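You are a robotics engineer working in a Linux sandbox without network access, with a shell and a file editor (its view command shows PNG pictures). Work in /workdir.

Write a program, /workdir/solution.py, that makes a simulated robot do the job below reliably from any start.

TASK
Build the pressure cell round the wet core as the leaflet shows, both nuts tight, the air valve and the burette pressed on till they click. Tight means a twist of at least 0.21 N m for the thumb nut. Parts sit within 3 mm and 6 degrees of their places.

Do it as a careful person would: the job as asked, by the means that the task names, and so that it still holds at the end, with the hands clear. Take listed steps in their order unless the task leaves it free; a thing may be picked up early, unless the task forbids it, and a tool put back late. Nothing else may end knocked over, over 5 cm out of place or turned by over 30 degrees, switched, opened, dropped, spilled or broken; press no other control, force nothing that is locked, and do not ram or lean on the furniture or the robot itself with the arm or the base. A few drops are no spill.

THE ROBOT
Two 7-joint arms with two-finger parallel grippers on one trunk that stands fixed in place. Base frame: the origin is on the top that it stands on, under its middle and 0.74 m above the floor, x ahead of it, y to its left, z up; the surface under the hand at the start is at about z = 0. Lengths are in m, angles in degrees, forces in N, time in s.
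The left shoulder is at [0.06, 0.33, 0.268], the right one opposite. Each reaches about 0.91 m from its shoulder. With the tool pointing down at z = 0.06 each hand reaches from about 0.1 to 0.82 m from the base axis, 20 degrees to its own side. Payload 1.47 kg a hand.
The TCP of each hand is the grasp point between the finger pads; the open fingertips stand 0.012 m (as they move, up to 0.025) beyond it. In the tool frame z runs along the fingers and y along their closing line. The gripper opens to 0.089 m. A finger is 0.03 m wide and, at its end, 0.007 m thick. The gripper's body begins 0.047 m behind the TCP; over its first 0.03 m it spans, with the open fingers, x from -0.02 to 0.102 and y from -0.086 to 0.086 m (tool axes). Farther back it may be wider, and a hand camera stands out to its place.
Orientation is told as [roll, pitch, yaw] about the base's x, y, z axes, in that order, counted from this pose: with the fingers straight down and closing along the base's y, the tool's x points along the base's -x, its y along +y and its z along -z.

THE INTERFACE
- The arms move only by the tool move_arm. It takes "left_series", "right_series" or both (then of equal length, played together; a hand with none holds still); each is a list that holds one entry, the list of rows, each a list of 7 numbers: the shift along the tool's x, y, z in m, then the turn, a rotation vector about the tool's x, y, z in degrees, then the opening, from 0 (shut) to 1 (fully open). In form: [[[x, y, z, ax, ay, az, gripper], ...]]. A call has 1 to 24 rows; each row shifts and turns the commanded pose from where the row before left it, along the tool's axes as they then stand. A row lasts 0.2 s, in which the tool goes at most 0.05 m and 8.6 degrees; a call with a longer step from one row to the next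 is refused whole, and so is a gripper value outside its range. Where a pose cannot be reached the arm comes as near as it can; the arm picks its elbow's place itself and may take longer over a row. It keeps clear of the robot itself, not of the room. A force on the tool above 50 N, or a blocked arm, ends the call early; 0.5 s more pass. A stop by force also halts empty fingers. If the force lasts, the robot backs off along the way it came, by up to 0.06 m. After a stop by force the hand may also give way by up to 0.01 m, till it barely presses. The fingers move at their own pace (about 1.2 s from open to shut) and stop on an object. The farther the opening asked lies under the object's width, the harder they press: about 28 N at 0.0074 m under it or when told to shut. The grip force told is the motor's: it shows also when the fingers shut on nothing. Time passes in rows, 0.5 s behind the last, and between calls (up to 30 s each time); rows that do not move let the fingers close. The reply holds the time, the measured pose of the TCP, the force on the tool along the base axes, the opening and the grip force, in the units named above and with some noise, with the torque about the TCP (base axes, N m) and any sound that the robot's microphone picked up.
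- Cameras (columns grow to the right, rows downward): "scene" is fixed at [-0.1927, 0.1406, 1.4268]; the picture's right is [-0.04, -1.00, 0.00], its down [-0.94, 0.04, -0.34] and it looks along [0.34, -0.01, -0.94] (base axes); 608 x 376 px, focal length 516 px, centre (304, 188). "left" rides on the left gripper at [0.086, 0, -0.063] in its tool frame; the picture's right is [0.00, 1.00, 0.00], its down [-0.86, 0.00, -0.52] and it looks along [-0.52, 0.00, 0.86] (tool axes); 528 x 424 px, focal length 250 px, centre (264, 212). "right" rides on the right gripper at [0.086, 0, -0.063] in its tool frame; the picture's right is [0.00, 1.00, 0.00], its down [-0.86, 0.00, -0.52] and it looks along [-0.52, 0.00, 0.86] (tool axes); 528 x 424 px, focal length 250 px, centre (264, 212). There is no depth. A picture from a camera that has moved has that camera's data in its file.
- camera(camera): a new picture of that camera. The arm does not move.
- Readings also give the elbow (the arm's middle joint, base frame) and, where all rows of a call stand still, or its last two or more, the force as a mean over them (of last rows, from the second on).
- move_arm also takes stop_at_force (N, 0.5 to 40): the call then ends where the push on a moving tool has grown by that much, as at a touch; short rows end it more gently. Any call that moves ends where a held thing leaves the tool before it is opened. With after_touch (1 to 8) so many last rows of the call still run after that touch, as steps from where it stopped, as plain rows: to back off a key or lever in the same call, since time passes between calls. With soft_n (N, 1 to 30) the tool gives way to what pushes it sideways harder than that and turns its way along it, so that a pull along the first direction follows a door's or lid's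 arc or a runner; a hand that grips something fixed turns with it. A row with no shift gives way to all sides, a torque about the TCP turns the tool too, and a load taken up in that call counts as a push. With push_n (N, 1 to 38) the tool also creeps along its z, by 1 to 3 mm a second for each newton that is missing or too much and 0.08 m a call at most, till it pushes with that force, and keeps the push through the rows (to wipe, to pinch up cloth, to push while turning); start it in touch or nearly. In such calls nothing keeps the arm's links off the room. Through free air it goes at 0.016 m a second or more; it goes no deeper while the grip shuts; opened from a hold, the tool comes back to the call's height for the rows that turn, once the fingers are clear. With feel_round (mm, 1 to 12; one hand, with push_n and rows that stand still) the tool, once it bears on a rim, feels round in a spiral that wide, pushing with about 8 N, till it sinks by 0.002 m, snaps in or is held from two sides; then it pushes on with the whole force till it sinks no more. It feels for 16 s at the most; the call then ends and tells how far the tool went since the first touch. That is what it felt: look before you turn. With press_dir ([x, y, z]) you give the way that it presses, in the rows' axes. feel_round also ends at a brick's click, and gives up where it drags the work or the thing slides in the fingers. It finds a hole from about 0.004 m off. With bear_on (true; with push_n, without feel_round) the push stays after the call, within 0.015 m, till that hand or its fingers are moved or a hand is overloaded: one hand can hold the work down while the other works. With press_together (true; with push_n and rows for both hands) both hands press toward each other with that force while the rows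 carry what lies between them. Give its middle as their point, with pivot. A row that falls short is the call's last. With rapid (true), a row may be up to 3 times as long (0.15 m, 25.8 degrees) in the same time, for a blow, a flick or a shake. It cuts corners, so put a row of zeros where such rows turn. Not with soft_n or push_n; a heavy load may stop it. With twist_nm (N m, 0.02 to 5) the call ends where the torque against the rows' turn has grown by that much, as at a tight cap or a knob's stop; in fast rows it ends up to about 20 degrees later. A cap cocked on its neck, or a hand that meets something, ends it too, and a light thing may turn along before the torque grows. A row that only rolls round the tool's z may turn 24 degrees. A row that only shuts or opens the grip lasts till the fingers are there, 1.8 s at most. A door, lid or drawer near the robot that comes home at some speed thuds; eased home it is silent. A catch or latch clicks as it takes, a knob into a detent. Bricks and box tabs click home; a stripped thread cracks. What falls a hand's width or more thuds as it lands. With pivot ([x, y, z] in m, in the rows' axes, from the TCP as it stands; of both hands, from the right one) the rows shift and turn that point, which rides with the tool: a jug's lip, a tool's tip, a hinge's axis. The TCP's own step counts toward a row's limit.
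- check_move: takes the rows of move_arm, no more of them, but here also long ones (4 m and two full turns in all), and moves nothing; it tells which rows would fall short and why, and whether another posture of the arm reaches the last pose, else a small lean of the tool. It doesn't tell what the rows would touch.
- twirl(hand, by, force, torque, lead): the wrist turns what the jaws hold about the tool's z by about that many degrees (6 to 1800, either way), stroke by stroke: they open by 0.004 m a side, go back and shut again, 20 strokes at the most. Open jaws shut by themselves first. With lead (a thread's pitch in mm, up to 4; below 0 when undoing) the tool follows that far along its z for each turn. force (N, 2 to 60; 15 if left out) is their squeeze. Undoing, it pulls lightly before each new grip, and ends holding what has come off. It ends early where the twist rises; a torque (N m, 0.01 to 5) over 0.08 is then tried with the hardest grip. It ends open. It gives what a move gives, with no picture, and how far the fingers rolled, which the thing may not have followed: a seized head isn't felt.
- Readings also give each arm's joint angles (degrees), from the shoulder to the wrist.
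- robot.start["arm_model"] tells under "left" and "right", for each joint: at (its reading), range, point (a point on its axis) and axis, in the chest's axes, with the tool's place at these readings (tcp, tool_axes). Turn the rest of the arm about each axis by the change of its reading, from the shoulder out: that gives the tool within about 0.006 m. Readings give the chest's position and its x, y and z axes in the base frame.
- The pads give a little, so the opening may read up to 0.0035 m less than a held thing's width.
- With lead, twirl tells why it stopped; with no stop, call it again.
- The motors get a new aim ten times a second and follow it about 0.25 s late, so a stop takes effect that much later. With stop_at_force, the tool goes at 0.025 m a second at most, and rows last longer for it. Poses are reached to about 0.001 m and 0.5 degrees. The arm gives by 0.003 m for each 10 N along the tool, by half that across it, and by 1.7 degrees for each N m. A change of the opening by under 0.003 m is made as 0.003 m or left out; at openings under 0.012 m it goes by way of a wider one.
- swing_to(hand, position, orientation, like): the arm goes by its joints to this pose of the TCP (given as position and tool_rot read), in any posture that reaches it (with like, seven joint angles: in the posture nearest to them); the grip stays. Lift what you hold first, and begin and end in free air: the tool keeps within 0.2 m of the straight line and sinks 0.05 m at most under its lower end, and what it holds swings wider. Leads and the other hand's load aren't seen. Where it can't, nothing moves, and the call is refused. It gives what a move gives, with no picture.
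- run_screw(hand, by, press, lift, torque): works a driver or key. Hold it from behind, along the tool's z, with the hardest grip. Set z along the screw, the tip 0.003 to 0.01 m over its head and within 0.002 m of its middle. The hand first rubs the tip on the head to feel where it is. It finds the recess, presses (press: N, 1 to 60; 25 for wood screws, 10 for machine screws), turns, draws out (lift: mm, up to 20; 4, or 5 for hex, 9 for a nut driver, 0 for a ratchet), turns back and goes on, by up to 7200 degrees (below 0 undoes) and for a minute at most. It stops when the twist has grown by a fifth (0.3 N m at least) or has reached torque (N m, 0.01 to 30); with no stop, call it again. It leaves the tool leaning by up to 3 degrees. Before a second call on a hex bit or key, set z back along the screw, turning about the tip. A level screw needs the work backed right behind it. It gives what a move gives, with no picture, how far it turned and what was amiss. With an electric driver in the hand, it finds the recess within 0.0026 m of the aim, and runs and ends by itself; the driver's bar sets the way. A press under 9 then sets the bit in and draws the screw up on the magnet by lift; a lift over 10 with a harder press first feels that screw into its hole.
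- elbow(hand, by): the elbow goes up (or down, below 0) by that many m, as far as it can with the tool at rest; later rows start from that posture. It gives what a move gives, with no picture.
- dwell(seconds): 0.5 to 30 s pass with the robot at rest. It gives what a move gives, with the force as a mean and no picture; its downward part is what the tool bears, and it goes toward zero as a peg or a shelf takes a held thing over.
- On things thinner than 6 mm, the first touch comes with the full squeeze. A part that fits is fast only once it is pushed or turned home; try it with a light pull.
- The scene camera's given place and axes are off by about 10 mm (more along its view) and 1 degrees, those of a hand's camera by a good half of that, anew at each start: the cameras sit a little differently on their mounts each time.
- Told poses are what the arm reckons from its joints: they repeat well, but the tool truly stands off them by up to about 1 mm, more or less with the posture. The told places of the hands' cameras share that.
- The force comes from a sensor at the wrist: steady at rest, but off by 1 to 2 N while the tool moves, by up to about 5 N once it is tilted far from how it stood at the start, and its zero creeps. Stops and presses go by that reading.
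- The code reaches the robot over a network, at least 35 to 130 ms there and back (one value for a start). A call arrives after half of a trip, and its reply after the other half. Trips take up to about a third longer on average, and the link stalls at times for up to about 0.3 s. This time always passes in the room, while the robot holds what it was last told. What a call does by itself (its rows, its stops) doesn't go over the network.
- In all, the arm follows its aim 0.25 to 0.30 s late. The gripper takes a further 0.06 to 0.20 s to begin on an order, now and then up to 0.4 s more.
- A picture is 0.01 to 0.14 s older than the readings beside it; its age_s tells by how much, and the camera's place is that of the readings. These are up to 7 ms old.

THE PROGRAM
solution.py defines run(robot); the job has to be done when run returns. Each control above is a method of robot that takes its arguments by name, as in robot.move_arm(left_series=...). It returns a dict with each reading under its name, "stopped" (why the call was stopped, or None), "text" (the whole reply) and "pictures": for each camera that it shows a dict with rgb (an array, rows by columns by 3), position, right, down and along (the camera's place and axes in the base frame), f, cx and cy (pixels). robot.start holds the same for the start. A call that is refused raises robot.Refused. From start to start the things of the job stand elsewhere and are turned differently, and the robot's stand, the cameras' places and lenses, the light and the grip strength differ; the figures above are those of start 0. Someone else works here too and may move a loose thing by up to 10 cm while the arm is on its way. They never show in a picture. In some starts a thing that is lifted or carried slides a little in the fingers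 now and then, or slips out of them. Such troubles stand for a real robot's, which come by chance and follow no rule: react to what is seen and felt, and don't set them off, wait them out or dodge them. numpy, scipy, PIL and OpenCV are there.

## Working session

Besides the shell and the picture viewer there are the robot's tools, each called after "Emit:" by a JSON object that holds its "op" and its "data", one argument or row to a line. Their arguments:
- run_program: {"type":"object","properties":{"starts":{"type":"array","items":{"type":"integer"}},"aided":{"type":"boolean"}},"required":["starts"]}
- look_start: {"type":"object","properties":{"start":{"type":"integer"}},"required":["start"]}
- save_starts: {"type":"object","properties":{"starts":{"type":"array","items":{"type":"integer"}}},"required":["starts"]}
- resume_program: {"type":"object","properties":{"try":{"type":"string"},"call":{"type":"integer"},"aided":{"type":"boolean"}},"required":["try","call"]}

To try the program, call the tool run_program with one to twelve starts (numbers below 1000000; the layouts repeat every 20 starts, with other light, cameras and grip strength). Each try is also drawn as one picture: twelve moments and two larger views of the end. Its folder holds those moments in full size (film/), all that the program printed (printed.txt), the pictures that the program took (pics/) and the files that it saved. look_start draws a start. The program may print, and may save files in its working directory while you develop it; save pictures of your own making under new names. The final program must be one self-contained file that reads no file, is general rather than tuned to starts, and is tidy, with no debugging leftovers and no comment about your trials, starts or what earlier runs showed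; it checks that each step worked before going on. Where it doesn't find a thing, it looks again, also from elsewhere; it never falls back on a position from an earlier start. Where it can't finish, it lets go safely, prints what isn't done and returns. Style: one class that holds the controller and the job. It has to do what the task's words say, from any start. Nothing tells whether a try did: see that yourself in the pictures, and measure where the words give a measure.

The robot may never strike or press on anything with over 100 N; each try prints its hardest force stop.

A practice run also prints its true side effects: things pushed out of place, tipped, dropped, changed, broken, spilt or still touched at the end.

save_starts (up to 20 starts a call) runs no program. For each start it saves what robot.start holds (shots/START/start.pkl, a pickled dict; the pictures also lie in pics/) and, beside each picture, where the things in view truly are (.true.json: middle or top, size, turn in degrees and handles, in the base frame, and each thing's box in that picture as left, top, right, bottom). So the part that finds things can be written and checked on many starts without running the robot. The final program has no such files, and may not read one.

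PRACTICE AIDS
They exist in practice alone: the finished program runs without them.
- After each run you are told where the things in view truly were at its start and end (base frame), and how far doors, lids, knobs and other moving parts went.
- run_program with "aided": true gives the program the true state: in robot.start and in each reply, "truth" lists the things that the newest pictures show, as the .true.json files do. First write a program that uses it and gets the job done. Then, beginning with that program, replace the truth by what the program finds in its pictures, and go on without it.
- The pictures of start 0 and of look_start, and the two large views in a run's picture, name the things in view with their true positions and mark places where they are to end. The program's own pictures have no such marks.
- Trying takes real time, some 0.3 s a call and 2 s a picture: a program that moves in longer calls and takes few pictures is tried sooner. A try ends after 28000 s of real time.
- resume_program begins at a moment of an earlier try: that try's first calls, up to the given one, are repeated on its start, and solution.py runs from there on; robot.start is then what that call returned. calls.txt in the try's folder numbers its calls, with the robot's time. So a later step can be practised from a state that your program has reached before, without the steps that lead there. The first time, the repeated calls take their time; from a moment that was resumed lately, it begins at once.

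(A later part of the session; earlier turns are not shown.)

```bash
cd /workdir; cat src/f_see.py src/g_find.py; cat dev.py t5.py
```

```text
    # ------------------------------------------------------------ pictures

    @staticmethod
    def paints(rgb):
        """The paints that each pixel may show."""
        logs = np.log(cv2.GaussianBlur(rgb.astype(np.float32), (0, 0), 0.7) + 6)
        light, hue = logs[..., 1], logs[..., ::2] - logs[..., 1:2]
        greenish = hue[(hue[..., 0] < 0) & (hue[..., 1] < -0.12) & (light > 3.7)]
        usual = np.median(greenish, 0) if len(greenish) else np.array([-0.1, -0.3])
        for spread in (0.08, 0.04):
            near = greenish[length(greenish - usual) < spread]
            usual = np.median(near, 0) if len(near) else usual
        hue -= usual
        level, size = light, light.shape[::-1]
        for _ in range(2):
            weight = ((length(hue) < 0.06) & (abs(light - level) < 0.15)).astype(np.float32)
            small = cv2.resize(np.dstack([weight * light, weight]), None, fx=1 / 8, fy=1 / 8,
                               interpolation=cv2.INTER_AREA)
            sums = cv2.GaussianBlur(small, (0, 0), 2.5) + 0.02 * cv2.GaussianBlur(small, (0, 0), 12)
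            sums += 1e-4 * small.mean((0, 1)) + 1e-9
            level = cv2.resize(sums[..., 0] / sums[..., 1], size)
        tones = np.dstack([light - level, hue])
        result = np.where((length(hue) < 0.065) & (abs(tones[..., 0]) < 0.45), TABLE, ANY)
        for paint, ranges in TONES.items():
            result += paint * ((cv2.inRange(tones, *np.transpose(ranges)) > 0) & (result != TABLE))
        return result.astype(np.uint16)

    def make_view(self, name, picture):
        rgb = np.asarray(picture["rgb"], np.uint8)
        view = SimpleNamespace(name=name, rgb=rgb, frame=self.camera_pose(picture), f=picture["f"], fingers=[],
                               centre=np.array([picture["cx"], picture["cy"]]) - 0.5, paints=self.paints(rgb))
        if name in HANDS:
            view.frame = self.tool(name)
            view.fingers = [(view.frame, self.finger_shape(min(self.width(name), FULL_OPENING)))]
        balls = [self.arm_balls(hand, self.joints(hand)[None], FULL_OPENING) for hand in HANDS]
        view.balls = np.vstack([np.c_[middles[0], radii][:ARM_BALLS - 4 if hand == name else None]
                                for hand, (middles, radii) in zip(HANDS, balls)])
        return view

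    def look(self, hand):
        self.views.append(self.make_view(hand, self.robot.camera(camera=hand)["pictures"][hand]))
        return self.views[-1]

    def camera(self, view):
        return view.frame @ self.arms[view.name].mount if view.name in HANDS else view.frame

    def project(self, view, points):
        """Pixel places and depths of points."""
        camera = self.camera(view)
        local = (points - camera[:3, 3]) @ camera[:3, :3]
        depth = np.maximum(local[..., 2], 1e-3)
        return view.f * local[..., :2] / depth[..., None] + view.centre, depth

    @staticmethod
    def outline(shape, eye, pitch):
        """Points at this pitch, and their tangents, on the edges and flanks of a shape as an eye sees it."""
        points, tangents = [], []

        def line(a, b):
            count = int(length(b - a) / pitch)
            points.append(a + np.outer((np.arange(count) + 0.5) / max(count, 1), b - a))
            tangents.append(np.tile(b - a, (count, 1)))

        for middle, half, bore, _ in shape:
            if bore is None:
                for axis, signs in product(range(3), product((-1, 1), repeat=2)):
                    line(*(middle + half * np.insert(signs, axis, end) for end in (-1, 1)))
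                continue
            for radius, z in product((half[0], bore), {round(-half[2], 3), round(half[2], 3)}):
                angles = np.linspace(0, 2 * np.pi, int(2 * np.pi * radius / pitch), endpoint=False)
                ring = np.c_[np.cos(angles), np.sin(angles), 0 * angles]
                points.append(middle + radius * ring + [0, 0, np.sign(z) * half[2]])
                tangents.append(np.cross([0, 0, 1], ring))
            away = (eye - middle)[:2]
            for side in (-1, 1) if length(away) > half[0] else ():
                angle = np.radians(heading(away)) + side * np.arccos(half[0] / length(away))
                line(*(middle + half * [np.cos(angle), np.sin(angle), end] for end in (-1, 1)))
        tangents = np.vstack(tangents)
        return np.vstack(points), tangents / length(tangents)[:, None]

    def edges(self, view, frame, shape, others, reach):
        """Looks for a body's edges within so many pixels of where they should show.

        Returns how far off they are, how sure that is, the points on the body,
        and by how many pixels they go across the edge for each metre that they move.
        """
        camera = self.camera(view)
        eye, local_eye = camera[:3, 3], (inverse(frame) @ camera)[:3, 3]
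        points, tangents = self.outline(shape, local_eye, 3 * max(length(local_eye), 0.08) / view.f)
        rays = carry(frame, points) - eye
        pixels, depths = self.project(view, eye + rays)
        shown = ((pixels > reach + 3) & (pixels < 2 * view.centre - reach - 3)).all(1)
        shown &= self.trace(eye, rays, [(frame, shape)], -0.0003)[0] >= 1
        shown &= self.trace(eye, rays, others, -0.0003)[0] >= 1
        shown &= self.trace(eye, rays, view.fingers, 0.0015)[0] >= 1
        if not shown.any():
            return np.zeros(0), np.zeros(0), np.zeros((0, 3)), np.zeros((0, 3))
        rays, pixels = rays[shown], pixels[shown]
        across = np.cross(rays, tangents[shown] @ frame[:3, :3].T) + 1e-12
        across /= length(across @ camera[:3, :2])[:, None]
        normals = across @ camera[:3, :2]

        steps = np.arange(-reach - 1, reach + 1.01, 0.5)
        profile = 0
        for aside in (-1, 0, 1):
            places = (pixels + aside * normals[:, ::-1] * [1, -1])[:, None] + steps[:, None] * normals[:, None]
            profile += cv2.remap(view.rgb, places.astype(np.float32), None, cv2.INTER_LINEAR).astype(float) / 3
        profile = np.sqrt(profile + 10)
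        steps, contrast = steps[2:-2], length(profile[:, 4:] - profile[:, :-4])
        peaks = np.pad((contrast[:, 1:-1] >= contrast[:, :-2]) & (contrast[:, 1:-1] >= contrast[:, 2:]), ((0, 0), (1, 1)))
        best = np.clip((peaks * contrast * np.exp(-2 * (steps / reach) ** 2)).argmax(1), 1, len(steps) - 2)
        before, top, after = (contrast[np.arange(len(best)), best + i] for i in (-1, 0, 1))
        offsets = steps[best] + 0.25 * (after - before) / np.maximum(2 * top - before - after, 1e-6)
        sure = peaks.any(1) * np.clip((top - 0.35) / 0.8, 0, 1)
        return np.clip(offsets, -reach, reach), sure, eye + rays, across * view.f / depths[shown, None]

    def fit(self, frame, shape, views, slack, reaches, others=(), pivot=None, calibrate=False):
        """Fits a body's edges to pictures; returns its pose and the share of its edges that are found.

        The slack tells how far it may shift (m) and turn (rad) about the axes of the pivot, which are
        the room's if none is given. With calibrate, the mounts of the hands' cameras are fitted along.
        """
        def slope(axes, points, pull):
            return np.c_[pull @ axes[:3, :3], np.cross(points - axes[:3, 3], pull) @ axes[:3, :3]]

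        pivot = pose(*frame[:3, 3]) if pivot is None else pivot
        slack = np.r_[slack, ([0.007] * 3 + [0.01] * 3) * 2 if calibrate else np.zeros(12)]
        total, share = np.zeros(18), 0.0
        for reach in reaches:
            rows = [np.zeros((0, 20))]
            for view in views:
                offsets, sure, *found = self.edges(view, frame, shape, others, reach)
                by_camera = [-slope(self.camera(view), *found) * (view.name == hand) for hand in HANDS]
                rows.append(np.c_[offsets, sure, np.hstack([slope(pivot, *found)] + by_camera) * slack])
            rows = np.vstack(rows)
            if len(rows) < 8:
                return frame, 0.0
            offsets, sure, slopes, step = rows[:, 0], rows[:, 1], rows[:, 2:], np.zeros(18)
            for _ in range(6):
                weights = 0.3 * sure / (1 + ((offsets - slopes @ step) / (0.25 * reach)) ** 2)
                step = np.linalg.solve(slopes.T * weights @ slopes + np.eye(18), slopes.T * weights @ offsets - total)
            share = np.mean((sure > 0.2) * (abs(offsets - slopes @ step) < 1))
            total += step
            body, *mounts = (nudge(part) for part in (step * slack).reshape(3, 6))
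            frame, pivot = pivot @ body @ inverse(pivot) @ frame, pivot @ body
            for hand, change in zip(HANDS, mounts):
                self.arms[hand].mount = self.arms[hand].mount @ change
        return frame, share

    # ------------------------------------------------------------- finding

    def uncovered(self, view, bodies):
        """A picture's paints, with nought where the robot or one of these bodies shows."""
        cover = np.zeros(view.paints.shape, np.uint8)
        angles = np.arange(12) * np.pi / 6
        ring = np.c_[np.cos(angles), np.sin(angles), 0 * angles]
        rims = np.vstack([ring + [0, 0, 1], ring - [0, 0, 1]])
        corners, globe = np.array(list(product((-1, 1), repeat=3))), np.vstack([ring, 0.7 * rims])
        clouds = [ball[:3] + 1.1 * ball[3] * np.vstack([globe, np.eye(3)[2], -np.eye(3)[2]]) for ball in view.balls]
        clouds += [carry(frame, middle + (half + 0.0015) * (corners if bore is None else rims))
                   for frame, shape in bodies + view.fingers for middle, half, bore, _ in shape]
        for cloud in clouds:
            pixels, depths = self.project(view, cloud)
            pixels = pixels[depths > 0.005]
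            if len(pixels) > 2:
                cv2.fillConvexPoly(cover, cv2.convexHull(np.round(pixels).astype(np.int32)), 1)
        return view.paints * (cover == 0)

    def sample(self, view, paints, points):
        pixels, depths = self.project(view, points)
        pixels[depths < 0.01] = -1
        return cv2.remap(paints, pixels.astype(np.float32), None, cv2.INTER_NEAREST)

    def spots(self, sights, shape, region):
        """Places in a region of the ground where the paints of a shape gather, the likeliest first."""
        wanted = sum({solid.paint for solid in shape} - {ANY})
        hits = looks = 0
        for view, paints in sights:
            shown = self.sample(view, paints, GROUND + [0, 0, 0.008])
            hits, looks = hits + (shown & wanted > 0), looks + (shown > 0)
        share = (region * hits / (looks + 0.3)).astype(np.float32) ** 1.5
        spread = 0.7 * length(shape[0].half[:2]) / CELL
        gathered = cv2.GaussianBlur(share, (0, 0), spread) - cv2.GaussianBlur(share, (0, 0), 2 * spread)
        peaks = (gathered == cv2.dilate(gathered, np.ones((7, 7)))) & (gathered > 0.003) & region
        return GROUND[peaks][np.argsort(-gathered[peaks])]

    def match(self, sights, frame, shape, span):
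        """Slides a body over the table by up to a span; returns its best score, from 0 to 1, and that pose.

        The score asks for the body's paints within its outline and for the table round it.
        """
        steps = np.linspace(-span, span, 9)
        shifts = np.array(list(product(steps, steps, [0])))
        corners = np.array([solid.middle + sign * solid.half for solid in shape for sign in (-1, 1)])
        middle = carry(frame, (corners.max(0) + corners.min(0))[None] / 2)[0]
        radius = 0.6 * length(np.ptp(corners, axis=0)) + 0.003
        lattice = np.array(list(product(np.linspace(-radius, radius, 40), repeat=2)))
        groups = [TABLE, *{solid.paint for solid in shape} - {ANY}]
        sums, areas = np.zeros((len(groups), 2, len(shifts))), np.zeros(len(groups))
        for view, paints in sights:
            eye = self.camera(view)[:3, 3]
            rays = middle - eye + lattice @ np.linalg.svd((middle - eye)[None])[2][1:]
            depths, wanted = self.trace(eye, rays, [(frame, shape)])
            points = eye + rays * np.where(wanted, depths, 1)[:, None]
            gap = cv2.distanceTransform((wanted == 0).reshape(40, 40).astype(np.uint8), cv2.DIST_L2, 3).ravel()
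            gap = gap * radius / 20 - 1.5 * length(middle - eye) / view.f
            wanted[(gap > 0) & (gap < 0.003 + radius / 10)] = TABLE
            for i, paint in enumerate(groups):
                if (wanted == paint).any():
                    shown = self.sample(view, paints, points[wanted == paint] + shifts[:, None])
                    sums[i] += (shown & paint > 0).mean(1), (shown > 0).mean(1)
                    areas[i] += shown.shape[1]
        powers = np.r_[1, areas[1:] / max(areas[1:].sum(), 1)]
        scores = np.prod(((sums[:, 0] + 0.01) / (sums[:, 1] + 0.15)) ** powers[:, None], 0)
        return scores.max(), pose(*shifts[scores.argmax()]) @ frame

    def search(self, views, shape, rests, region, known, tries=4):
        """The best score and pose for a shape that lies in one of its resting poses in a region."""
        sights = [(view, self.uncovered(view, known)) for view in views]
        span, best = 0.003 + 0.35 * length(shape[0].half[:2]), (0.0, None)
        for spot in self.spots(sights, shape, region)[:tries]:
            ranks = [length(self.camera(view)[:3, 3] - spot) + (self.sample(view, paints, spot[None, None]).item() == 0)
                     for view, paints in sights]
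            near = [sights[i] for i in np.argsort(ranks)[:5]]
            found = max((self.match(near, pose(*spot) @ rest, shape, span) for rest in rests), key=first)
            for turn in (8, 4):
                found = max((self.match(near, turned(found[1], yaw), shape, span * turn / 20)
                             for yaw in ((0, -turn, turn) if len(rests) > 1 else (0,))), key=first)
            frame, share = self.fit(found[1], shape, [view for view, _ in near],
                                    [span / 2, span / 2, 0, 0, 0, 0.1 * (len(rests) > 1)], (5, 4, 3, 2), known)
            best = max(best, (found[0] * share ** 0.5, frame), key=first)
        return best

    def map_table(self, views):
        """Notes where the table shows, and takes its far edges for walls."""
        seen = np.zeros(GROUND.shape[:2], np.uint8)
        for view in views:
            shown = self.sample(view, view.paints, GROUND) == TABLE
            seen |= cv2.morphologyEx(shown.astype(np.uint8), cv2.MORPH_OPEN, np.ones((5, 5)))
        _, labels, stats, _ = cv2.connectedComponentsWithStats(seen)
        seen &= stats[labels, 4] * CELL ** 2 > 0.01
        if seen.any():
            self.table = cv2.fillConvexPoly(0 * seen, cv2.convexHull(cv2.findNonZero(seen)), 1) > 0
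        free = [GROUND[seen > 0][:, :2]] + [view.balls[:, :2] + side * view.balls[:, 3:]
                                            for view in views for side in product((-0.7, 0.7), repeat=2)]
        corners = cv2.approxPolyDP(cv2.convexHull(np.vstack(free).astype(np.float32)), 0.005, True)[:, 0]
        sides = np.roll(corners, -1, 0) - corners
        normals = sides[:, ::-1] * [1, -1] / length(sides)[:, None]
        self.walls = [(normal, normal @ corner) for normal, corner in zip(normals, corners)
                      if -75 < heading(normal) < 115]

    def survey(self, places):
        """Looks at the table from high up; places that are shut off get a second chance as more is seen."""
        for _ in range(2):
            left = []
            for hand, x, y, bearing in places:
                if not self.look_at(hand, (x, y, 0), 0.47, bearing, 12):
                    left.append((hand, x, y, bearing))
                elif self.base is None:
                    self.map_table(self.views + [self.overview])
            places = left

    def find_fixed(self, name, shape, rests, least):
        for places in ((), WIDER_SURVEY):
            self.survey(places)
            score, frame = self.search(self.views, shape, rests, self.table, self.bodies(), 3)
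            if score > least:
                return frame
        raise Unfinished(f"the {name} was not found")

    def learn_room(self):
        """Finds the table, the leaflet and the base, and on the base how the hands' cameras sit."""
        self.views = [self.make_view(hand, self.robot.start["pictures"][hand]) for hand in HANDS]
        self.map_table(self.views + [self.overview])
        self.survey(SURVEY)
        yaws = range(0, 360, 15)
        self.leaflet = self.find_fixed("leaflet", SHEET, [pose(yaw=yaw) @ pose(y=-0.08) @ SHEET_LEAN for yaw in yaws], 0.15)
        base = self.find_fixed("base", BASE, [pose(yaw=yaw) @ pose(-0.03) for yaw in yaws], 0.25)
        self.map_table(self.views)
        self.base, self.floor, slack = base, 0.16, [0.01, 0.01, 0, 0, 0, 0.05]
        middle = (base @ pose(0.03, 0, 0.03))[:3, 3]
        for hand in sorted(HANDS, key=lambda hand: self.arms[hand].parked):
            bearing = heading(middle - self.arms[hand].shoulder)
            for turn, slant, distance in ((60, 30, 0.29), (140, 10, 0.27), (220, 40, 0.33), (300, 28, 0.29)):
                self.look_at(hand, middle, distance, bearing + turn, slant)
        self.base, share = self.fit(base, BASE, self.views, slack, (14, 12, 10, 8, 6, 4, 3, 3, 2, 2), calibrate=True)
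        if share < 0.55:
            raise Unfinished("the base could not be measured")
        self.leaflet = self.fit(self.leaflet, SHEET, self.views, slack, (8, 5, 3, 2))[0]
        self.map_table(self.views)

    @staticmethod
    def rests(kind, tumbled):
        """The poses in which a part may lie about a spot on the table."""
        radius, tall = kind.shape[0].half[0], height(kind.shape)
        middle = 0.014 if kind is VALVE else 0.01 if kind is BURETTE else tall / 2
        upright = [pose(yaw=yaw) for yaw in range(0, 180 if kind is HEAD else 1, 20)]
        lying = [pose(0, 0, radius, yaw, 90) @ pose(z=-middle) for yaw in range(0, 360, 20)]
        if not tumbled or kind is HEAD or kind is DISC or kind is SLEEVE:
            return lying if kind is VALVE and not tumbled else upright
        flipped = [pose(z=tall, roll=180)] if kind in (CORE, COLLAR, NUT) else []
        return upright + flipped + lying * (kind is not COLLAR)

    def spot_parts(self):
        """Searches the present pictures for the parts whose places aren't known; returns those still missing."""
        for part in self.parts:
            if part.pose is None:
                region = self.table & (self.distance(GROUND, self.bodies()) > 0.002)
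                score, frame = self.search(self.views, part.shape, self.rests(part.kind, part.tumbled),
                                           region, self.bodies(), 5)
                part.pose = frame if score > 0.38 else None
        return [part for part in self.parts if part.pose is None]

    def find_parts(self, hand):
        """Looks for missing parts: near where they last were, then over the whole table."""
        for part in self.spot_parts():
            for turn in (180, 90, 270, 0) if part.last is not None else ():
                if part.pose is None:
                    bearing = heading(part.last - self.arms[hand].shoulder) + turn
                    if self.look_at(hand, part.last * [1, 1, 0], 0.33, bearing, 25):
                        self.spot_parts()
        for place in SURVEY + WIDER_SURVEY:
            if any(part.pose is None for part in self.parts):
                self.survey([place])
                self.spot_parts()

    def lose(self, part, place, tumbled=False):
        """Notes that a part is no longer where it was, so that the pictures taken so far don't count."""
        part.pose, part.last, part.tumbled = None, place[:3, 3], part.tumbled or tumbled
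        self.views = [] if tumbled else self.views[-1:]

    def recheck(self, view, wanted):
        """Checks that the loose parts in a picture are still there, and measures the wanted one anew."""
        for part in self.parts:
            if part.pose is None or part.seated:
                continue
            others = self.bodies([part])
            paints = self.uncovered(view, others)
            marks = carry(part.pose, np.array([solid.middle + solid.half * side for solid in part.shape
                                               for side in product((-1, 1), repeat=3)]))
            if (self.sample(view, paints, marks[None]) > 0).mean() < 0.7:
                continue
            score, frame = self.match([(view, paints)], part.pose, part.shape, 0.008)
            if score < 0.12:
                self.lose(part, part.pose)
            elif part is wanted:
                part.pose = self.fit(frame, part.shape, [view], self.slack(part, 0.003, 0), (6, 4, 3, 2), others)[0]

    def slack(self, part, across, up):
        return [across, across, up, 0, 0, 0.1 * (part.kind is HEAD or self.lying(part))]cat: dev.py: No such file or directory
cat: t5.py: No such file or directory
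```

```bash
cd /workdir/src; cat dev.py t5.py fake.py x_collect.py; cat ../pr.sh ../lm2.py; cat ../shots/0/*.true.json | head -c 5000; ls ../shots/0 ../shots/0/pics
```

```text
import pickle,numpy as np,cv2,sys,time,os
np.set_printoptions(precision=4,suppress=True,linewidth=170)
FILES='a_head d_init b_geom c_move e_plan f_see g_find h_job'.split()
exec(''.join(open(f'/workdir/src/{f}.py').read() for f in FILES if os.path.exists(f'/workdir/src/{f}.py')))
def load(run):
    LOG,TR,start=pickle.load(open(f'/workdir/runs/{run}/log.pkl','rb'))
    c=CellBuilder(SimpleNamespace(start=start));V=[]
    for n in ('scene','left','right'):
        v=c.make_view(n,start['pictures'][n]);v.tag='start';v.truth=start.get('truth');V.append(v)
    for h,tag,r,p,T in LOG:
        c.reply=r;v=c.make_view(h,p);v.tag=tag;v.truth=T;v.reply=r;V.append(v)
    return c,V,TR
def draw(c,v,bodies,sc=2,crop=None,col=(255,0,255)):
    im=cv2.resize(v.rgb,None,fx=sc,fy=sc,interpolation=cv2.INTER_CUBIC);eye=c.camera(v)[:3,3];U=[]
    for F,sh in bodies:
        le=(inverse(F)@c.camera(v))[:3,3];P,_=c.outline(sh,le,3*max(length(le),0.08)/v.f);P=carry(F,P)
        P=P[c.trace(eye,P-eye,list(bodies)+[f for f in v.fingers],-0.0003)[0]>=1];u=(c.project(v,P)[0]+0.5)*sc-0.5;U.append(u)
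        for p in u[(abs(u)<5000).all(1)]: cv2.circle(im,(int(round(p[0])),int(round(p[1]))),1 if sc>2 else 0,col,-1)
    if crop:
        m=(U[0].min(0)+U[0].max(0))/2 if len(U[0]) else (264*sc,212*sc);im=cv2.getRectSubPix(im,crop,(float(round(m[0]))+0.5,float(round(m[1]))+0.5))
    return im
def sheet(ims,cols,out='/workdir/v/m.png'):
    ims=list(ims)
    while len(ims)%cols: ims.append(ims[0]*0)
    cv2.imwrite(out,np.vstack([np.hstack(ims[i:i+cols]) for i in range(0,len(ims),cols)])[:,:,::-1])
def truth_parts(TR):
    out=[]
    for t in TR:
        for k in KINDS:
            if k.name==t['name']:
                x,y,z=t['centre'];h=max(s.middle[2]+s.half[2] for s in k.shape)
                P=pose(x,y,t['foot_top_z'][0],t['yaw']) if t['tilt']<45 else pose(x,y,z,t['yaw'],90)@pose(z=-h/2)
                out.append(SimpleNamespace(kind=k,shape=k.shape,pose=P))
    return out
def truth_leaflet(TR):
    L=[t for t in TR if t['name']=='leaflet'][0];return pose(*L['centre'][:2],0,L['yaw'])@pose(y=-0.095)@SHEET_LEAN
from dev import *
class B(CellBuilder):
    def survey(s,p): s.views+=s.pend.pop(0) if s.pend else [];s.map_table(s.views+[s.overview])
    def look_at(s,*a):
        if s.cal: s.views.append(s.cal.pop(0))
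    def search(s,*a):
        r=CellBuilder.search(s,*a);s.sc.append(float(round(r[0],2)));return r
for s in sys.argv[1:]:
    c,V,TR=load(s if '_' in s else f'017_start{s}');c.__class__=B;c.pend=[[v for v in V if v.tag=='survey']];c.cal=[v for v in V if v.tag=='cal'];c.sc=[];c.reply=c.robot.start;t=time.time()
    c.map_table(V[:3]);w0=[(round(heading(n)),round(float(o),2)) for n,o in c.walls]
    try: c.learn_room()
    except Unfinished as e: print(s,e,c.sc);continue
    E=c.leaflet@inverse(truth_leaflet(TR));print(s,'leaflet',((c.leaflet-truth_leaflet(TR))[:2,3]*1000).round(),round(heading(E[:2,0]),1),'base',c.base[:2,3],round(heading(c.base[:2,0])),round(time.time()-t))
    L=truth_leaflet(TR);n=L[:2,1]/length(L[:2,1]);print('   walls',w0,'->',[(round(heading(n)),round(float(o),2)) for n,o in c.walls],'leaflet back',round(heading(n)),round(n@L[:2,3]+0.19,2))
    c.spot_parts();tp=truth_parts(TR)
    print('   ',c.sc,[None if p.pose is None else round(min(length((q.pose-p.pose)[:2,3]) for q in tp if q.kind is p.kind)*1000) for p in c.parts],round(time.time()-t))
import pickle,time,numpy as np,sys
class Fake:
    class Refused(Exception): pass
    def __init__(s,start,pics,G):
        s.start=start;s.st=dict(start);s.pics=pics;s.G=G;s.c=G['CellBuilder'](s)
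    def set(s,h,q):
        T=s.c.chain(h,q[None])[0][0];s.st=dict(s.st)
        s.st[h+'_position']=T[:3,3];s.st[h+'_tool_rot']=s.G['Rotation'].from_matrix((T@s.G['DOWN'])[:3,:3]).as_euler('xyz',degrees=True);s.st[h+'_joint angles']=q;s.st['stopped']=None;s.c.reply=s.st
    def swing_to(s,hand,position,orientation,like):
        s.set(hand,np.array(like));s.st['clock']+=2.5;return s.st
    def move_arm(s,**k):
        for h in ('left','right'):
            if h+'_series' in k:
                T=s.c.tool(h)
                for r in k[h+'_series'][0]: T=T@s.G['nudge'](np.r_[r[:3],np.radians(r[3:6])])
                q=s.c.postures(h,[T],s.c.joints(h)[None])[0]
                if np.isnan(q).any(): print('FAKE short');q=s.c.joints(h)
                s.set(h,q);s.st[h+'_gripper_width']=r[6]*0.0889
        return s.st
    def check_move(s,**k): return {'text':'every row is in reach'}
    def camera(s,camera): return {'pictures':{camera:s.pics.pop(0) if s.pics else s.start['pictures'][camera]},'truth':s.start['truth']}
if __name__=='__main__':
    G={};exec(open('/workdir/solution.py').read(),G)
    LOG,TR,start=pickle.load(open(sys.argv[1]+'/log.pkl','rb'));start['truth']=TR
    G['run'](Fake(start,[l[3] for l in LOG],G))

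import pickle
np.set_printoptions(precision=4,suppress=True,linewidth=160)
class Spy:
    def __init__(s,r): s.r=r;s.start=r.start;s.Refused=r.Refused
    def __getattr__(s,n):
        f=getattr(s.r,n)
        def g(**k):
            try: return f(**k)
            except s.r.Refused as e:
                print('   REFUSED',n,{a:np.round(b,2) if isinstance(b,list) else b for a,b in k.items() if 'series' not in a},e);raise
        return g
def run(robot):
    robot=Spy(robot)
    c=CellBuilder(robot);LOG=[];TR={}
    def note(r):
        T=r['truth'];T=T['things'] if isinstance(T,dict) else T
        for t in T: TR[(t['name'],round(t['centre'][0],2),round(t['centre'][1],2))]=t
        return T
    def snap(h,tag):
        r=robot.camera(camera=h);LOG.append((h,tag,{k:v for k,v in c.reply.items() if k not in('pictures','truth','text')},r['pictures'][h],note(r)))
    note(robot.start)
    L=[t for t in TR.values() if t['name']=='leaflet'][0]
    c.leaflet=pose(*L['centre'][:2],0,L['yaw'])
    back=c.leaflet[:2,1];c.walls=[(back,back@c.leaflet[:2,3]+0.11)]
    for h,target,bearing,slant in (('right',(0.42,0.08),70,15),('right',(0.13,-0.14),170,10),('left',(0.55,0.28),-60,15),('left',(0.28,0.48),-120,10),('left',(0.2,0.15),-150,10)):
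        t=c.reply['clock'];ok=c.go_view(h,[c.view_pose(h,(*target,0),0.47,bearing+d,slant) for d in (0,30,-30,60,-60)]);print('survey',h,target,ok,c.joints(h),round(c.reply['clock']-t,1));snap(h,'survey')
    c.floor=0.16
    for t in TR.values():
        for k in KINDS:
            if k.name==t['name']:
                x,y,z=t['centre']
                P=pose(x,y,t['foot_top_z'][0],t['yaw']) if t['tilt']<45 else pose(x,y,z,t['yaw'],90)@pose(z=-0.0225)
                c.parts.append(SimpleNamespace(kind=k,shape=k.shape,pose=P))
    print(len(c.parts),'parts')
    gx,gy=np.meshgrid(np.arange(-0.1,0.9,0.004),np.arange(-0.4,0.7,0.004));G=np.stack([gx,gy,0*gx+0.008],-1);vote=0*gx
    for h,tag,r,p,T in LOG:
        C=c.camera_pose(p);Y=(G-C[:3,3])@C[:3,:3];u=(Y[...,:2]/Y[...,2:]*p['f']+[p['cx'],p['cy']]).astype(np.float32)
        im=p['rgb'].astype(float);m=((im[...,2]>1.3*im[...,0]+8)&(im[...,2]>1.15*im[...,1])).astype(np.float32)
        vote+=cv2.remap(m,u[...,0],u[...,1],1)
    m=cv2.morphologyEx((vote>1.2).astype(np.uint8),cv2.MORPH_CLOSE,np.ones((9,9)));n,lab,st,cen=cv2.connectedComponentsWithStats(m);k=1+st[1:,4].argmax()
    (x,y),(a,b),ang=cv2.minAreaRect(np.c_[gx[lab==k],gy[lab==k]].astype(np.float32));ang+=90*(b>a)
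    if np.cos(np.radians(ang-L['yaw']))<0: ang+=180
    c.base=pose(x,y,0,ang)@pose(-0.03);print('base',c.base[:2,3],ang,a,b)
    mid=(c.base@pose(0.03,0,0.03))[:3,3]
    for h in HANDS:
        az=heading(mid-c.arms[h].shoulder)
        for d,slant,dist in ((60,30,0.29),(140,10,0.27),(220,40,0.33),(300,28,0.29)):
            t=c.reply['clock'];ok=c.go_view(h,[c.view_pose(h,mid,dist+e,az+d+dd,s) for e in (0,0.06) for s in (slant,20,40) for dd in (0,20,-20)]);print('cal',h,ok,c.joints(h),round(c.reply['clock']-t,1))
            if ok: snap(h,'cal')
    hand='right'
    for part in sorted(c.parts,key=lambda p:KINDS.index(p.kind) if 0 else [k.name for k in KINDS].index(p.kind.name)):
        opts=[]
        for h in HANDS:
            if c.lying(part): ax=heading(part.pose[:3,2]);gs=[(ax,35),(ax+180,-30),(ax,45),(ax+180,-20)]
            else: gs=[(y,0) for y in range(0,360,15)]
            tools=[c.grasp_pose(part,*g) for g in gs];m,st=c.rate(h,tools,part.kind,c.wide(part.kind),[part])
            opts+=[(mm-0.1*(h!=hand)-abs(s[3]-c.joints(h)).max()/1500,h,g,T,s) for mm,g,T,s in zip(m,gs,tools,st) if mm>0]
        opts.sort(key=lambda o:-o[0]);done=False;t=c.reply['clock']
        for mm,h,g,T,s in opts[:4]:
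            c.make_room(h,s);l1,l2=c.lifts(T,part.kind)
            if not c.travel(h,s[3],pose(z=l2)@T): print('  no travel',h,g,round(mm,2),s[3].round(0),c.joints(h),c.joints(c.other(h)),c.clearance(h,s[3:],0.03,floor=c.floor));continue
            c.grip(h,c.wide(part.kind))
            rows=c.rows_to(h,pose(z=l1)@T,0.04)+c.rows_to(h,T,0.02,pose(z=l1)@T);tx=robot.check_move(**{h+'_series':[np.array(rows).tolist()]})['text']
            if 'every row' not in tx: print('  check',h,g,round(mm,2),tx[:150]);continue
            c.move(h,pose(z=l1)@T,rest=2);snap(h,'look '+part.kind.name);c.move(h,pose(z=l2)@T);hand=h;done=True;break
        print(part.kind.name,part.pose[:2,3],len(opts),{h:sum(o[1]==h for o in opts) for h in HANDS},(round(mm,2),h,g) if done else 'FAILED',round(c.reply['clock']-t,1))
    pickle.dump((LOG,list(TR.values()),{k:v for k,v in robot.start.items()}),open('log.pkl','wb'))
sed -e "s/stopped in row \([0-9]*\) ([a-z]* hand): \(.\{0,40\}\)[^\"']*/STOP\1 \2/g" -e 's/.right joints allow[^]]*].//' -e 's/.left joints allow[^]]*].//' -e "s/\['stopped', 'text.*//" runs/$1*/printed.txt | cut -c1-${2:-200}
import pickle,sys,re,numpy as np,cv2
run,rx,cols,sc=sys.argv[1],sys.argv[2],int(sys.argv[3]),float(sys.argv[4])
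LOG,TR,start=pickle.load(open(run+'/log.pkl','rb'))
LOG=[(h,'start',None,start['pictures'][h],None) for h in ('left','right','scene')]+LOG
ims=[]
for h,tag,r,p,T in LOG:
    if re.search(rx,tag):
        im=cv2.resize(np.array(p['rgb']).astype(np.uint8),(528,424))
        im=cv2.resize(im,None,fx=sc,fy=sc,interpolation=cv2.INTER_AREA if sc<1 else cv2.INTER_CUBIC)
        cv2.putText(im,h[0]+' '+tag,(3,14),0,0.5,(255,255,0),1);ims.append(im)
while len(ims)%cols: ims.append(ims[0]*0)
cv2.imwrite('v/m.png',np.vstack([np.hstack(ims[i:i+cols]) for i in range(0,len(ims),cols)])[:,:,::-1])
../shots/0:
pics
start.pkl

../shots/0/pics:
000_left.json
000_left.png
000_left.true.json
000_right.json
000_right.png
000_right.true.json
000_scene.json
000_scene.png
000_scene.true.jsoncat: '../shots/0/*.true.json': No such file or directory
```

View /workdir/start0/pics/000_scene.png

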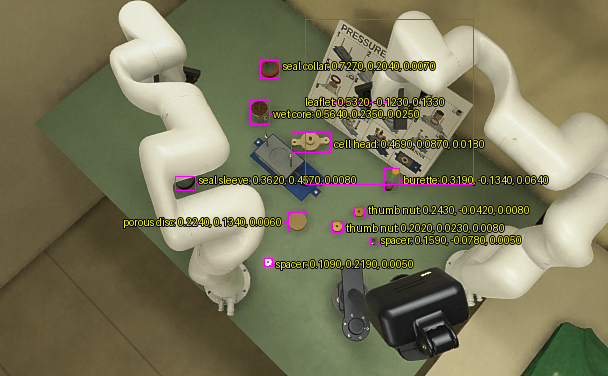

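```bash
cd /workdir; ls v | head -80; cat exp1.py | head -150
```

```text
L039_left.png
L041_left.png
L043_left.png
L048_left.png
L051_left.png
L053_left.png
L058_left.png
L060_left.png
L062_left.png
L068_left.png
L070_left.png
L075_left.png
L078_left.png
L083_left.png
L085_left.png
L090_left.png
L092_left.png
L097_left.png
L100_left.png
L102_left.png
L107_left.png
L109_left.png
L111_left.png
L116_left.png
m.png
m1.png
m2.png
s41.png
s42.png
s44.png
s45.png
s46.png
s47.png
s48.png
s49.png
sheet0.png
sheet1.png
sheet2.png
sheet3.png
B=np.array([0.4130,0.1804,0]);a=-2.3524;u=np.array([np.cos(a),np.sin(a),0]);v=np.array([-u[1],u[0],0]);Z=np.array([0,0,1.])
YB=np.degrees(a)
def truth(c,n,k=0,h='left'):
    r=c.r.camera(camera=h)
    T=[t for t in r['truth']['things']] if isinstance(r['truth'],dict) else r['truth']
    T=[t for t in T if t['name']==n]
    print('TRUTH',[(t['name'],t['centre'],t['yaw'],t['tilt']) for t in T])
    return T[k] if T else None
def pick(c,h,n,P,yaw,w,tipz,ws=None):
    c.swing(h,[P[0],P[1],0.22],rpy(0,0,yaw))
    c.grip(h,min(0.0889,w+0.02))
    c.go(h,[P[0],P[1],tipz+tip(w)+0.05],rest=2)
    r=c.r.camera(camera=h); T=r['truth']; T=T['things'] if isinstance(T,dict) else T
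    t=min([t for t in T if t['name']==n],key=lambda t:np.linalg.norm(np.array(t['centre'][:2])-P[:2])); print(t); P=t['centre']
    c.go(h,[P[0],P[1],tipz+tip(w)+0.05],rest=2); c.snap(h,n+' over')
    c.go(h,[P[0],P[1],tipz+tip(w)],step=0.015,rest=2); c.snap(h,n+' down')
    for x in ws or [w-0.008]: c.grip(h,x); c.snap(h,n+' grip')
    c.go(h,[P[0],P[1],0.2],step=0.03)
def lower(c,h,n,P,z0,z1,f=4):
    c.go(h,[P[0],P[1],z0],step=0.02,rest=2); c.snap(h,n+' hover')
    c.go(h,[P[0],P[1],z1],step=0.0015,stop_at_force=f)
    print(c.last[h+'_moment'],[ (k,x) for k,x in c.last.items() if 'sound' in k or 'hear' in k])
    c.snap(h,n+' touch')
def leave(c,h,n,w):
    c.grip(h,w+0.012); p=c.aim[h][0]; c.go(h,[p[0],p[1],0.2],step=0.03,rest=2); c.snap(h,n+' left'); truth(c,n)
def where(c,h,n,P):
    r=c.r.camera(camera=h); T=r['truth']; T=T['things'] if isinstance(T,dict) else T
    t=min([t for t in T if t['name']==n],key=lambda t:np.linalg.norm(np.array(t['centre'][:2])-P[:2])); print('WHERE',t['name'],t['centre'],t['yaw'],t['tilt']); return np.array(t['centre'])*[1,1,0],t
def ring(c,h,n,P,off,zb):
    R=rpy(0,0,-90); c.swing(h,[P[0],P[1],0.2],R); c.grip(h,0.026)
    P,t=where(c,h,n,np.array(P)); Q=P+R[:,1]*off
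    c.go(h,Q+0.07*Z,rest=2); c.snap(h,n+' over');P,t=where(c,h,n,P); Q=P+R[:,1]*off
    c.go(h,Q+0.045*Z,rest=1); c.go(h,Q+(0.0085+0.025)*Z,step=0.004,rest=2); c.grip(h,0); c.snap(h,n+' grip'); c.go(h,Q+0.2*Z)
    R=rpy(0,0,YB); Q=B+R[:,1]*off
    c.swing(h,Q+0.2*Z,R); c.snap(h,n+' high'); z=zb+0.0085+0.025
    lower(c,h,n,Q,z+0.016,z-0.004); leave(c,h,n,0.014)
def said(c): print('   TEXT',[l for l in c.last['text'].split('\n') if not l.startswith(('left_','right_','chest','clock','truth'))])
```

```bash
cd /workdir; python lm2.py runs/017_start40 'survey|cal' 4 0.7; cp v/m.png v/m1.png; python lm2.py runs/017_start40 'look' 4 0.7; cat exp2.py | head -80; cat shots/0/pics/000_scene.true.json | head -c 1500
```

```text
def ik2(s,h,p,R,j3=0):
    sg=-1 if h=='left' else 1
    w=p-R[:,2]*0.25
    az=np.degrees(np.arctan2(w[1]+sg*0.33,w[0]-0.06))
    free=[0,1,3,4,5,6];rg=np.array(s.m[h]['range']);best=None
    for j5,j7 in [(a,b) for a in (0,60,-60) for b in (-120,0,120)]:
        q=np.array([sg*az-j3,-10,j3,120,j5,70,j7],float)
        for it in range(50):
            t,Rt,A,P=s.fk(h,q)
            e=np.r_[p-t,0.3*rvec(R@Rt.T)]
            if np.linalg.norm(e)<1e-4: break
            J=np.vstack([np.cross(A,t-P).T,0.3*A.T])[:,free]
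            d=J.T@np.linalg.solve(J@J.T+1e-4*np.eye(6),e)
            q[free]+=np.degrees(d*min(1,0.4/np.abs(d).max()))
        else: continue
        q=(q+180)%360-180
        if (q>rg[:,0]+2).all() and (q<rg[:,1]-2).all(): return q
C.ik=ik2
def vR(a,dn,phi,s):
    c,n=np.cos(np.radians(phi)),np.sin(np.radians(phi))
    z=c*dn-n*a;x=s*(c*a+n*dn);return np.array([x,np.cross(z,x),z]).T
def st(c,h): print('   ',round(c.last['clock'],1),c.last[h+'_position'],c.last[h+'_tool_rot'],c.last[h+'_gripper_width'],c.last[h+'_finger_force'],c.last[h+'_wrist_force'],c.last[h+'_moment'],[k for k in c.last if not k.startswith(('left','right','chest'))]); said(c)
{"time_s": 0.0, "things": [{"name": "porous disc", "centre": [0.224, 0.134, 0.006], "size": [0.053, 0.053, 0.011], "yaw": 146.0, "tilt": 0, "foot_top_z": [0.0, 0.011], "box": [288, 212, 307, 231]}, {"name": "seal sleeve", "centre": [0.362, 0.457, 0.008], "size": [0.06, 0.06, 0.015], "yaw": -158.0, "tilt": 0, "foot_top_z": [0.0, 0.015], "box": [175, 176, 195, 190]}, {"name": "wet core", "centre": [0.564, 0.235, 0.025], "size": [0.053, 0.053, 0.05], "yaw": -22.0, "tilt": 0, "foot_top_z": [0.0, 0.05], "box": [250, 100, 269, 124]}, {"name": "seal collar", "centre": [0.727, 0.204, 0.007], "size": [0.06, 0.06, 0.013], "yaw": 145.0, "tilt": 0, "foot_top_z": [0.0, 0.013], "box": [260, 60, 279, 78]}, {"name": "cell head", "centre": [0.469, 0.087, 0.018], "size": [0.116, 0.059, 0.036], "yaw": 92.0, "tilt": 0, "foot_top_z": [0.0, 0.036], "box": [291, 132, 330, 152]}, {"name": "spacer", "centre": [0.159, -0.078, 0.005], "size": [0.02, 0.02, 0.01], "yaw": 176.0, "tilt": 0, "foot_top_z": [0.0, 0.01], "box": [370, 237, 377, 245]}, {"name": "spacer", "centre": [0.109, 0.219, 0.005], "size": [0.02, 0.02, 0.01], "yaw": -148.0, "tilt": 0, "foot_top_z":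 [0.0, 0.01], "box": [264, 258, 272, 266]}, {"name": "air valve", "centre": [0.285, 0.247, 0.011], "size": [0.022, 0.022, 0.045], "yaw": -129.0, "tilt": 90, "foot_top_z": [0.0, 0.022]}, {"name": "burette", "centre": [0.319, -0.134, 0.064], "size": [0.026, 0.026, 0.128], "yaw": 134.0, "tilt": 0, "foot_top_z": [0.0, 0.128], "box": [384, 168, 399, 19
```

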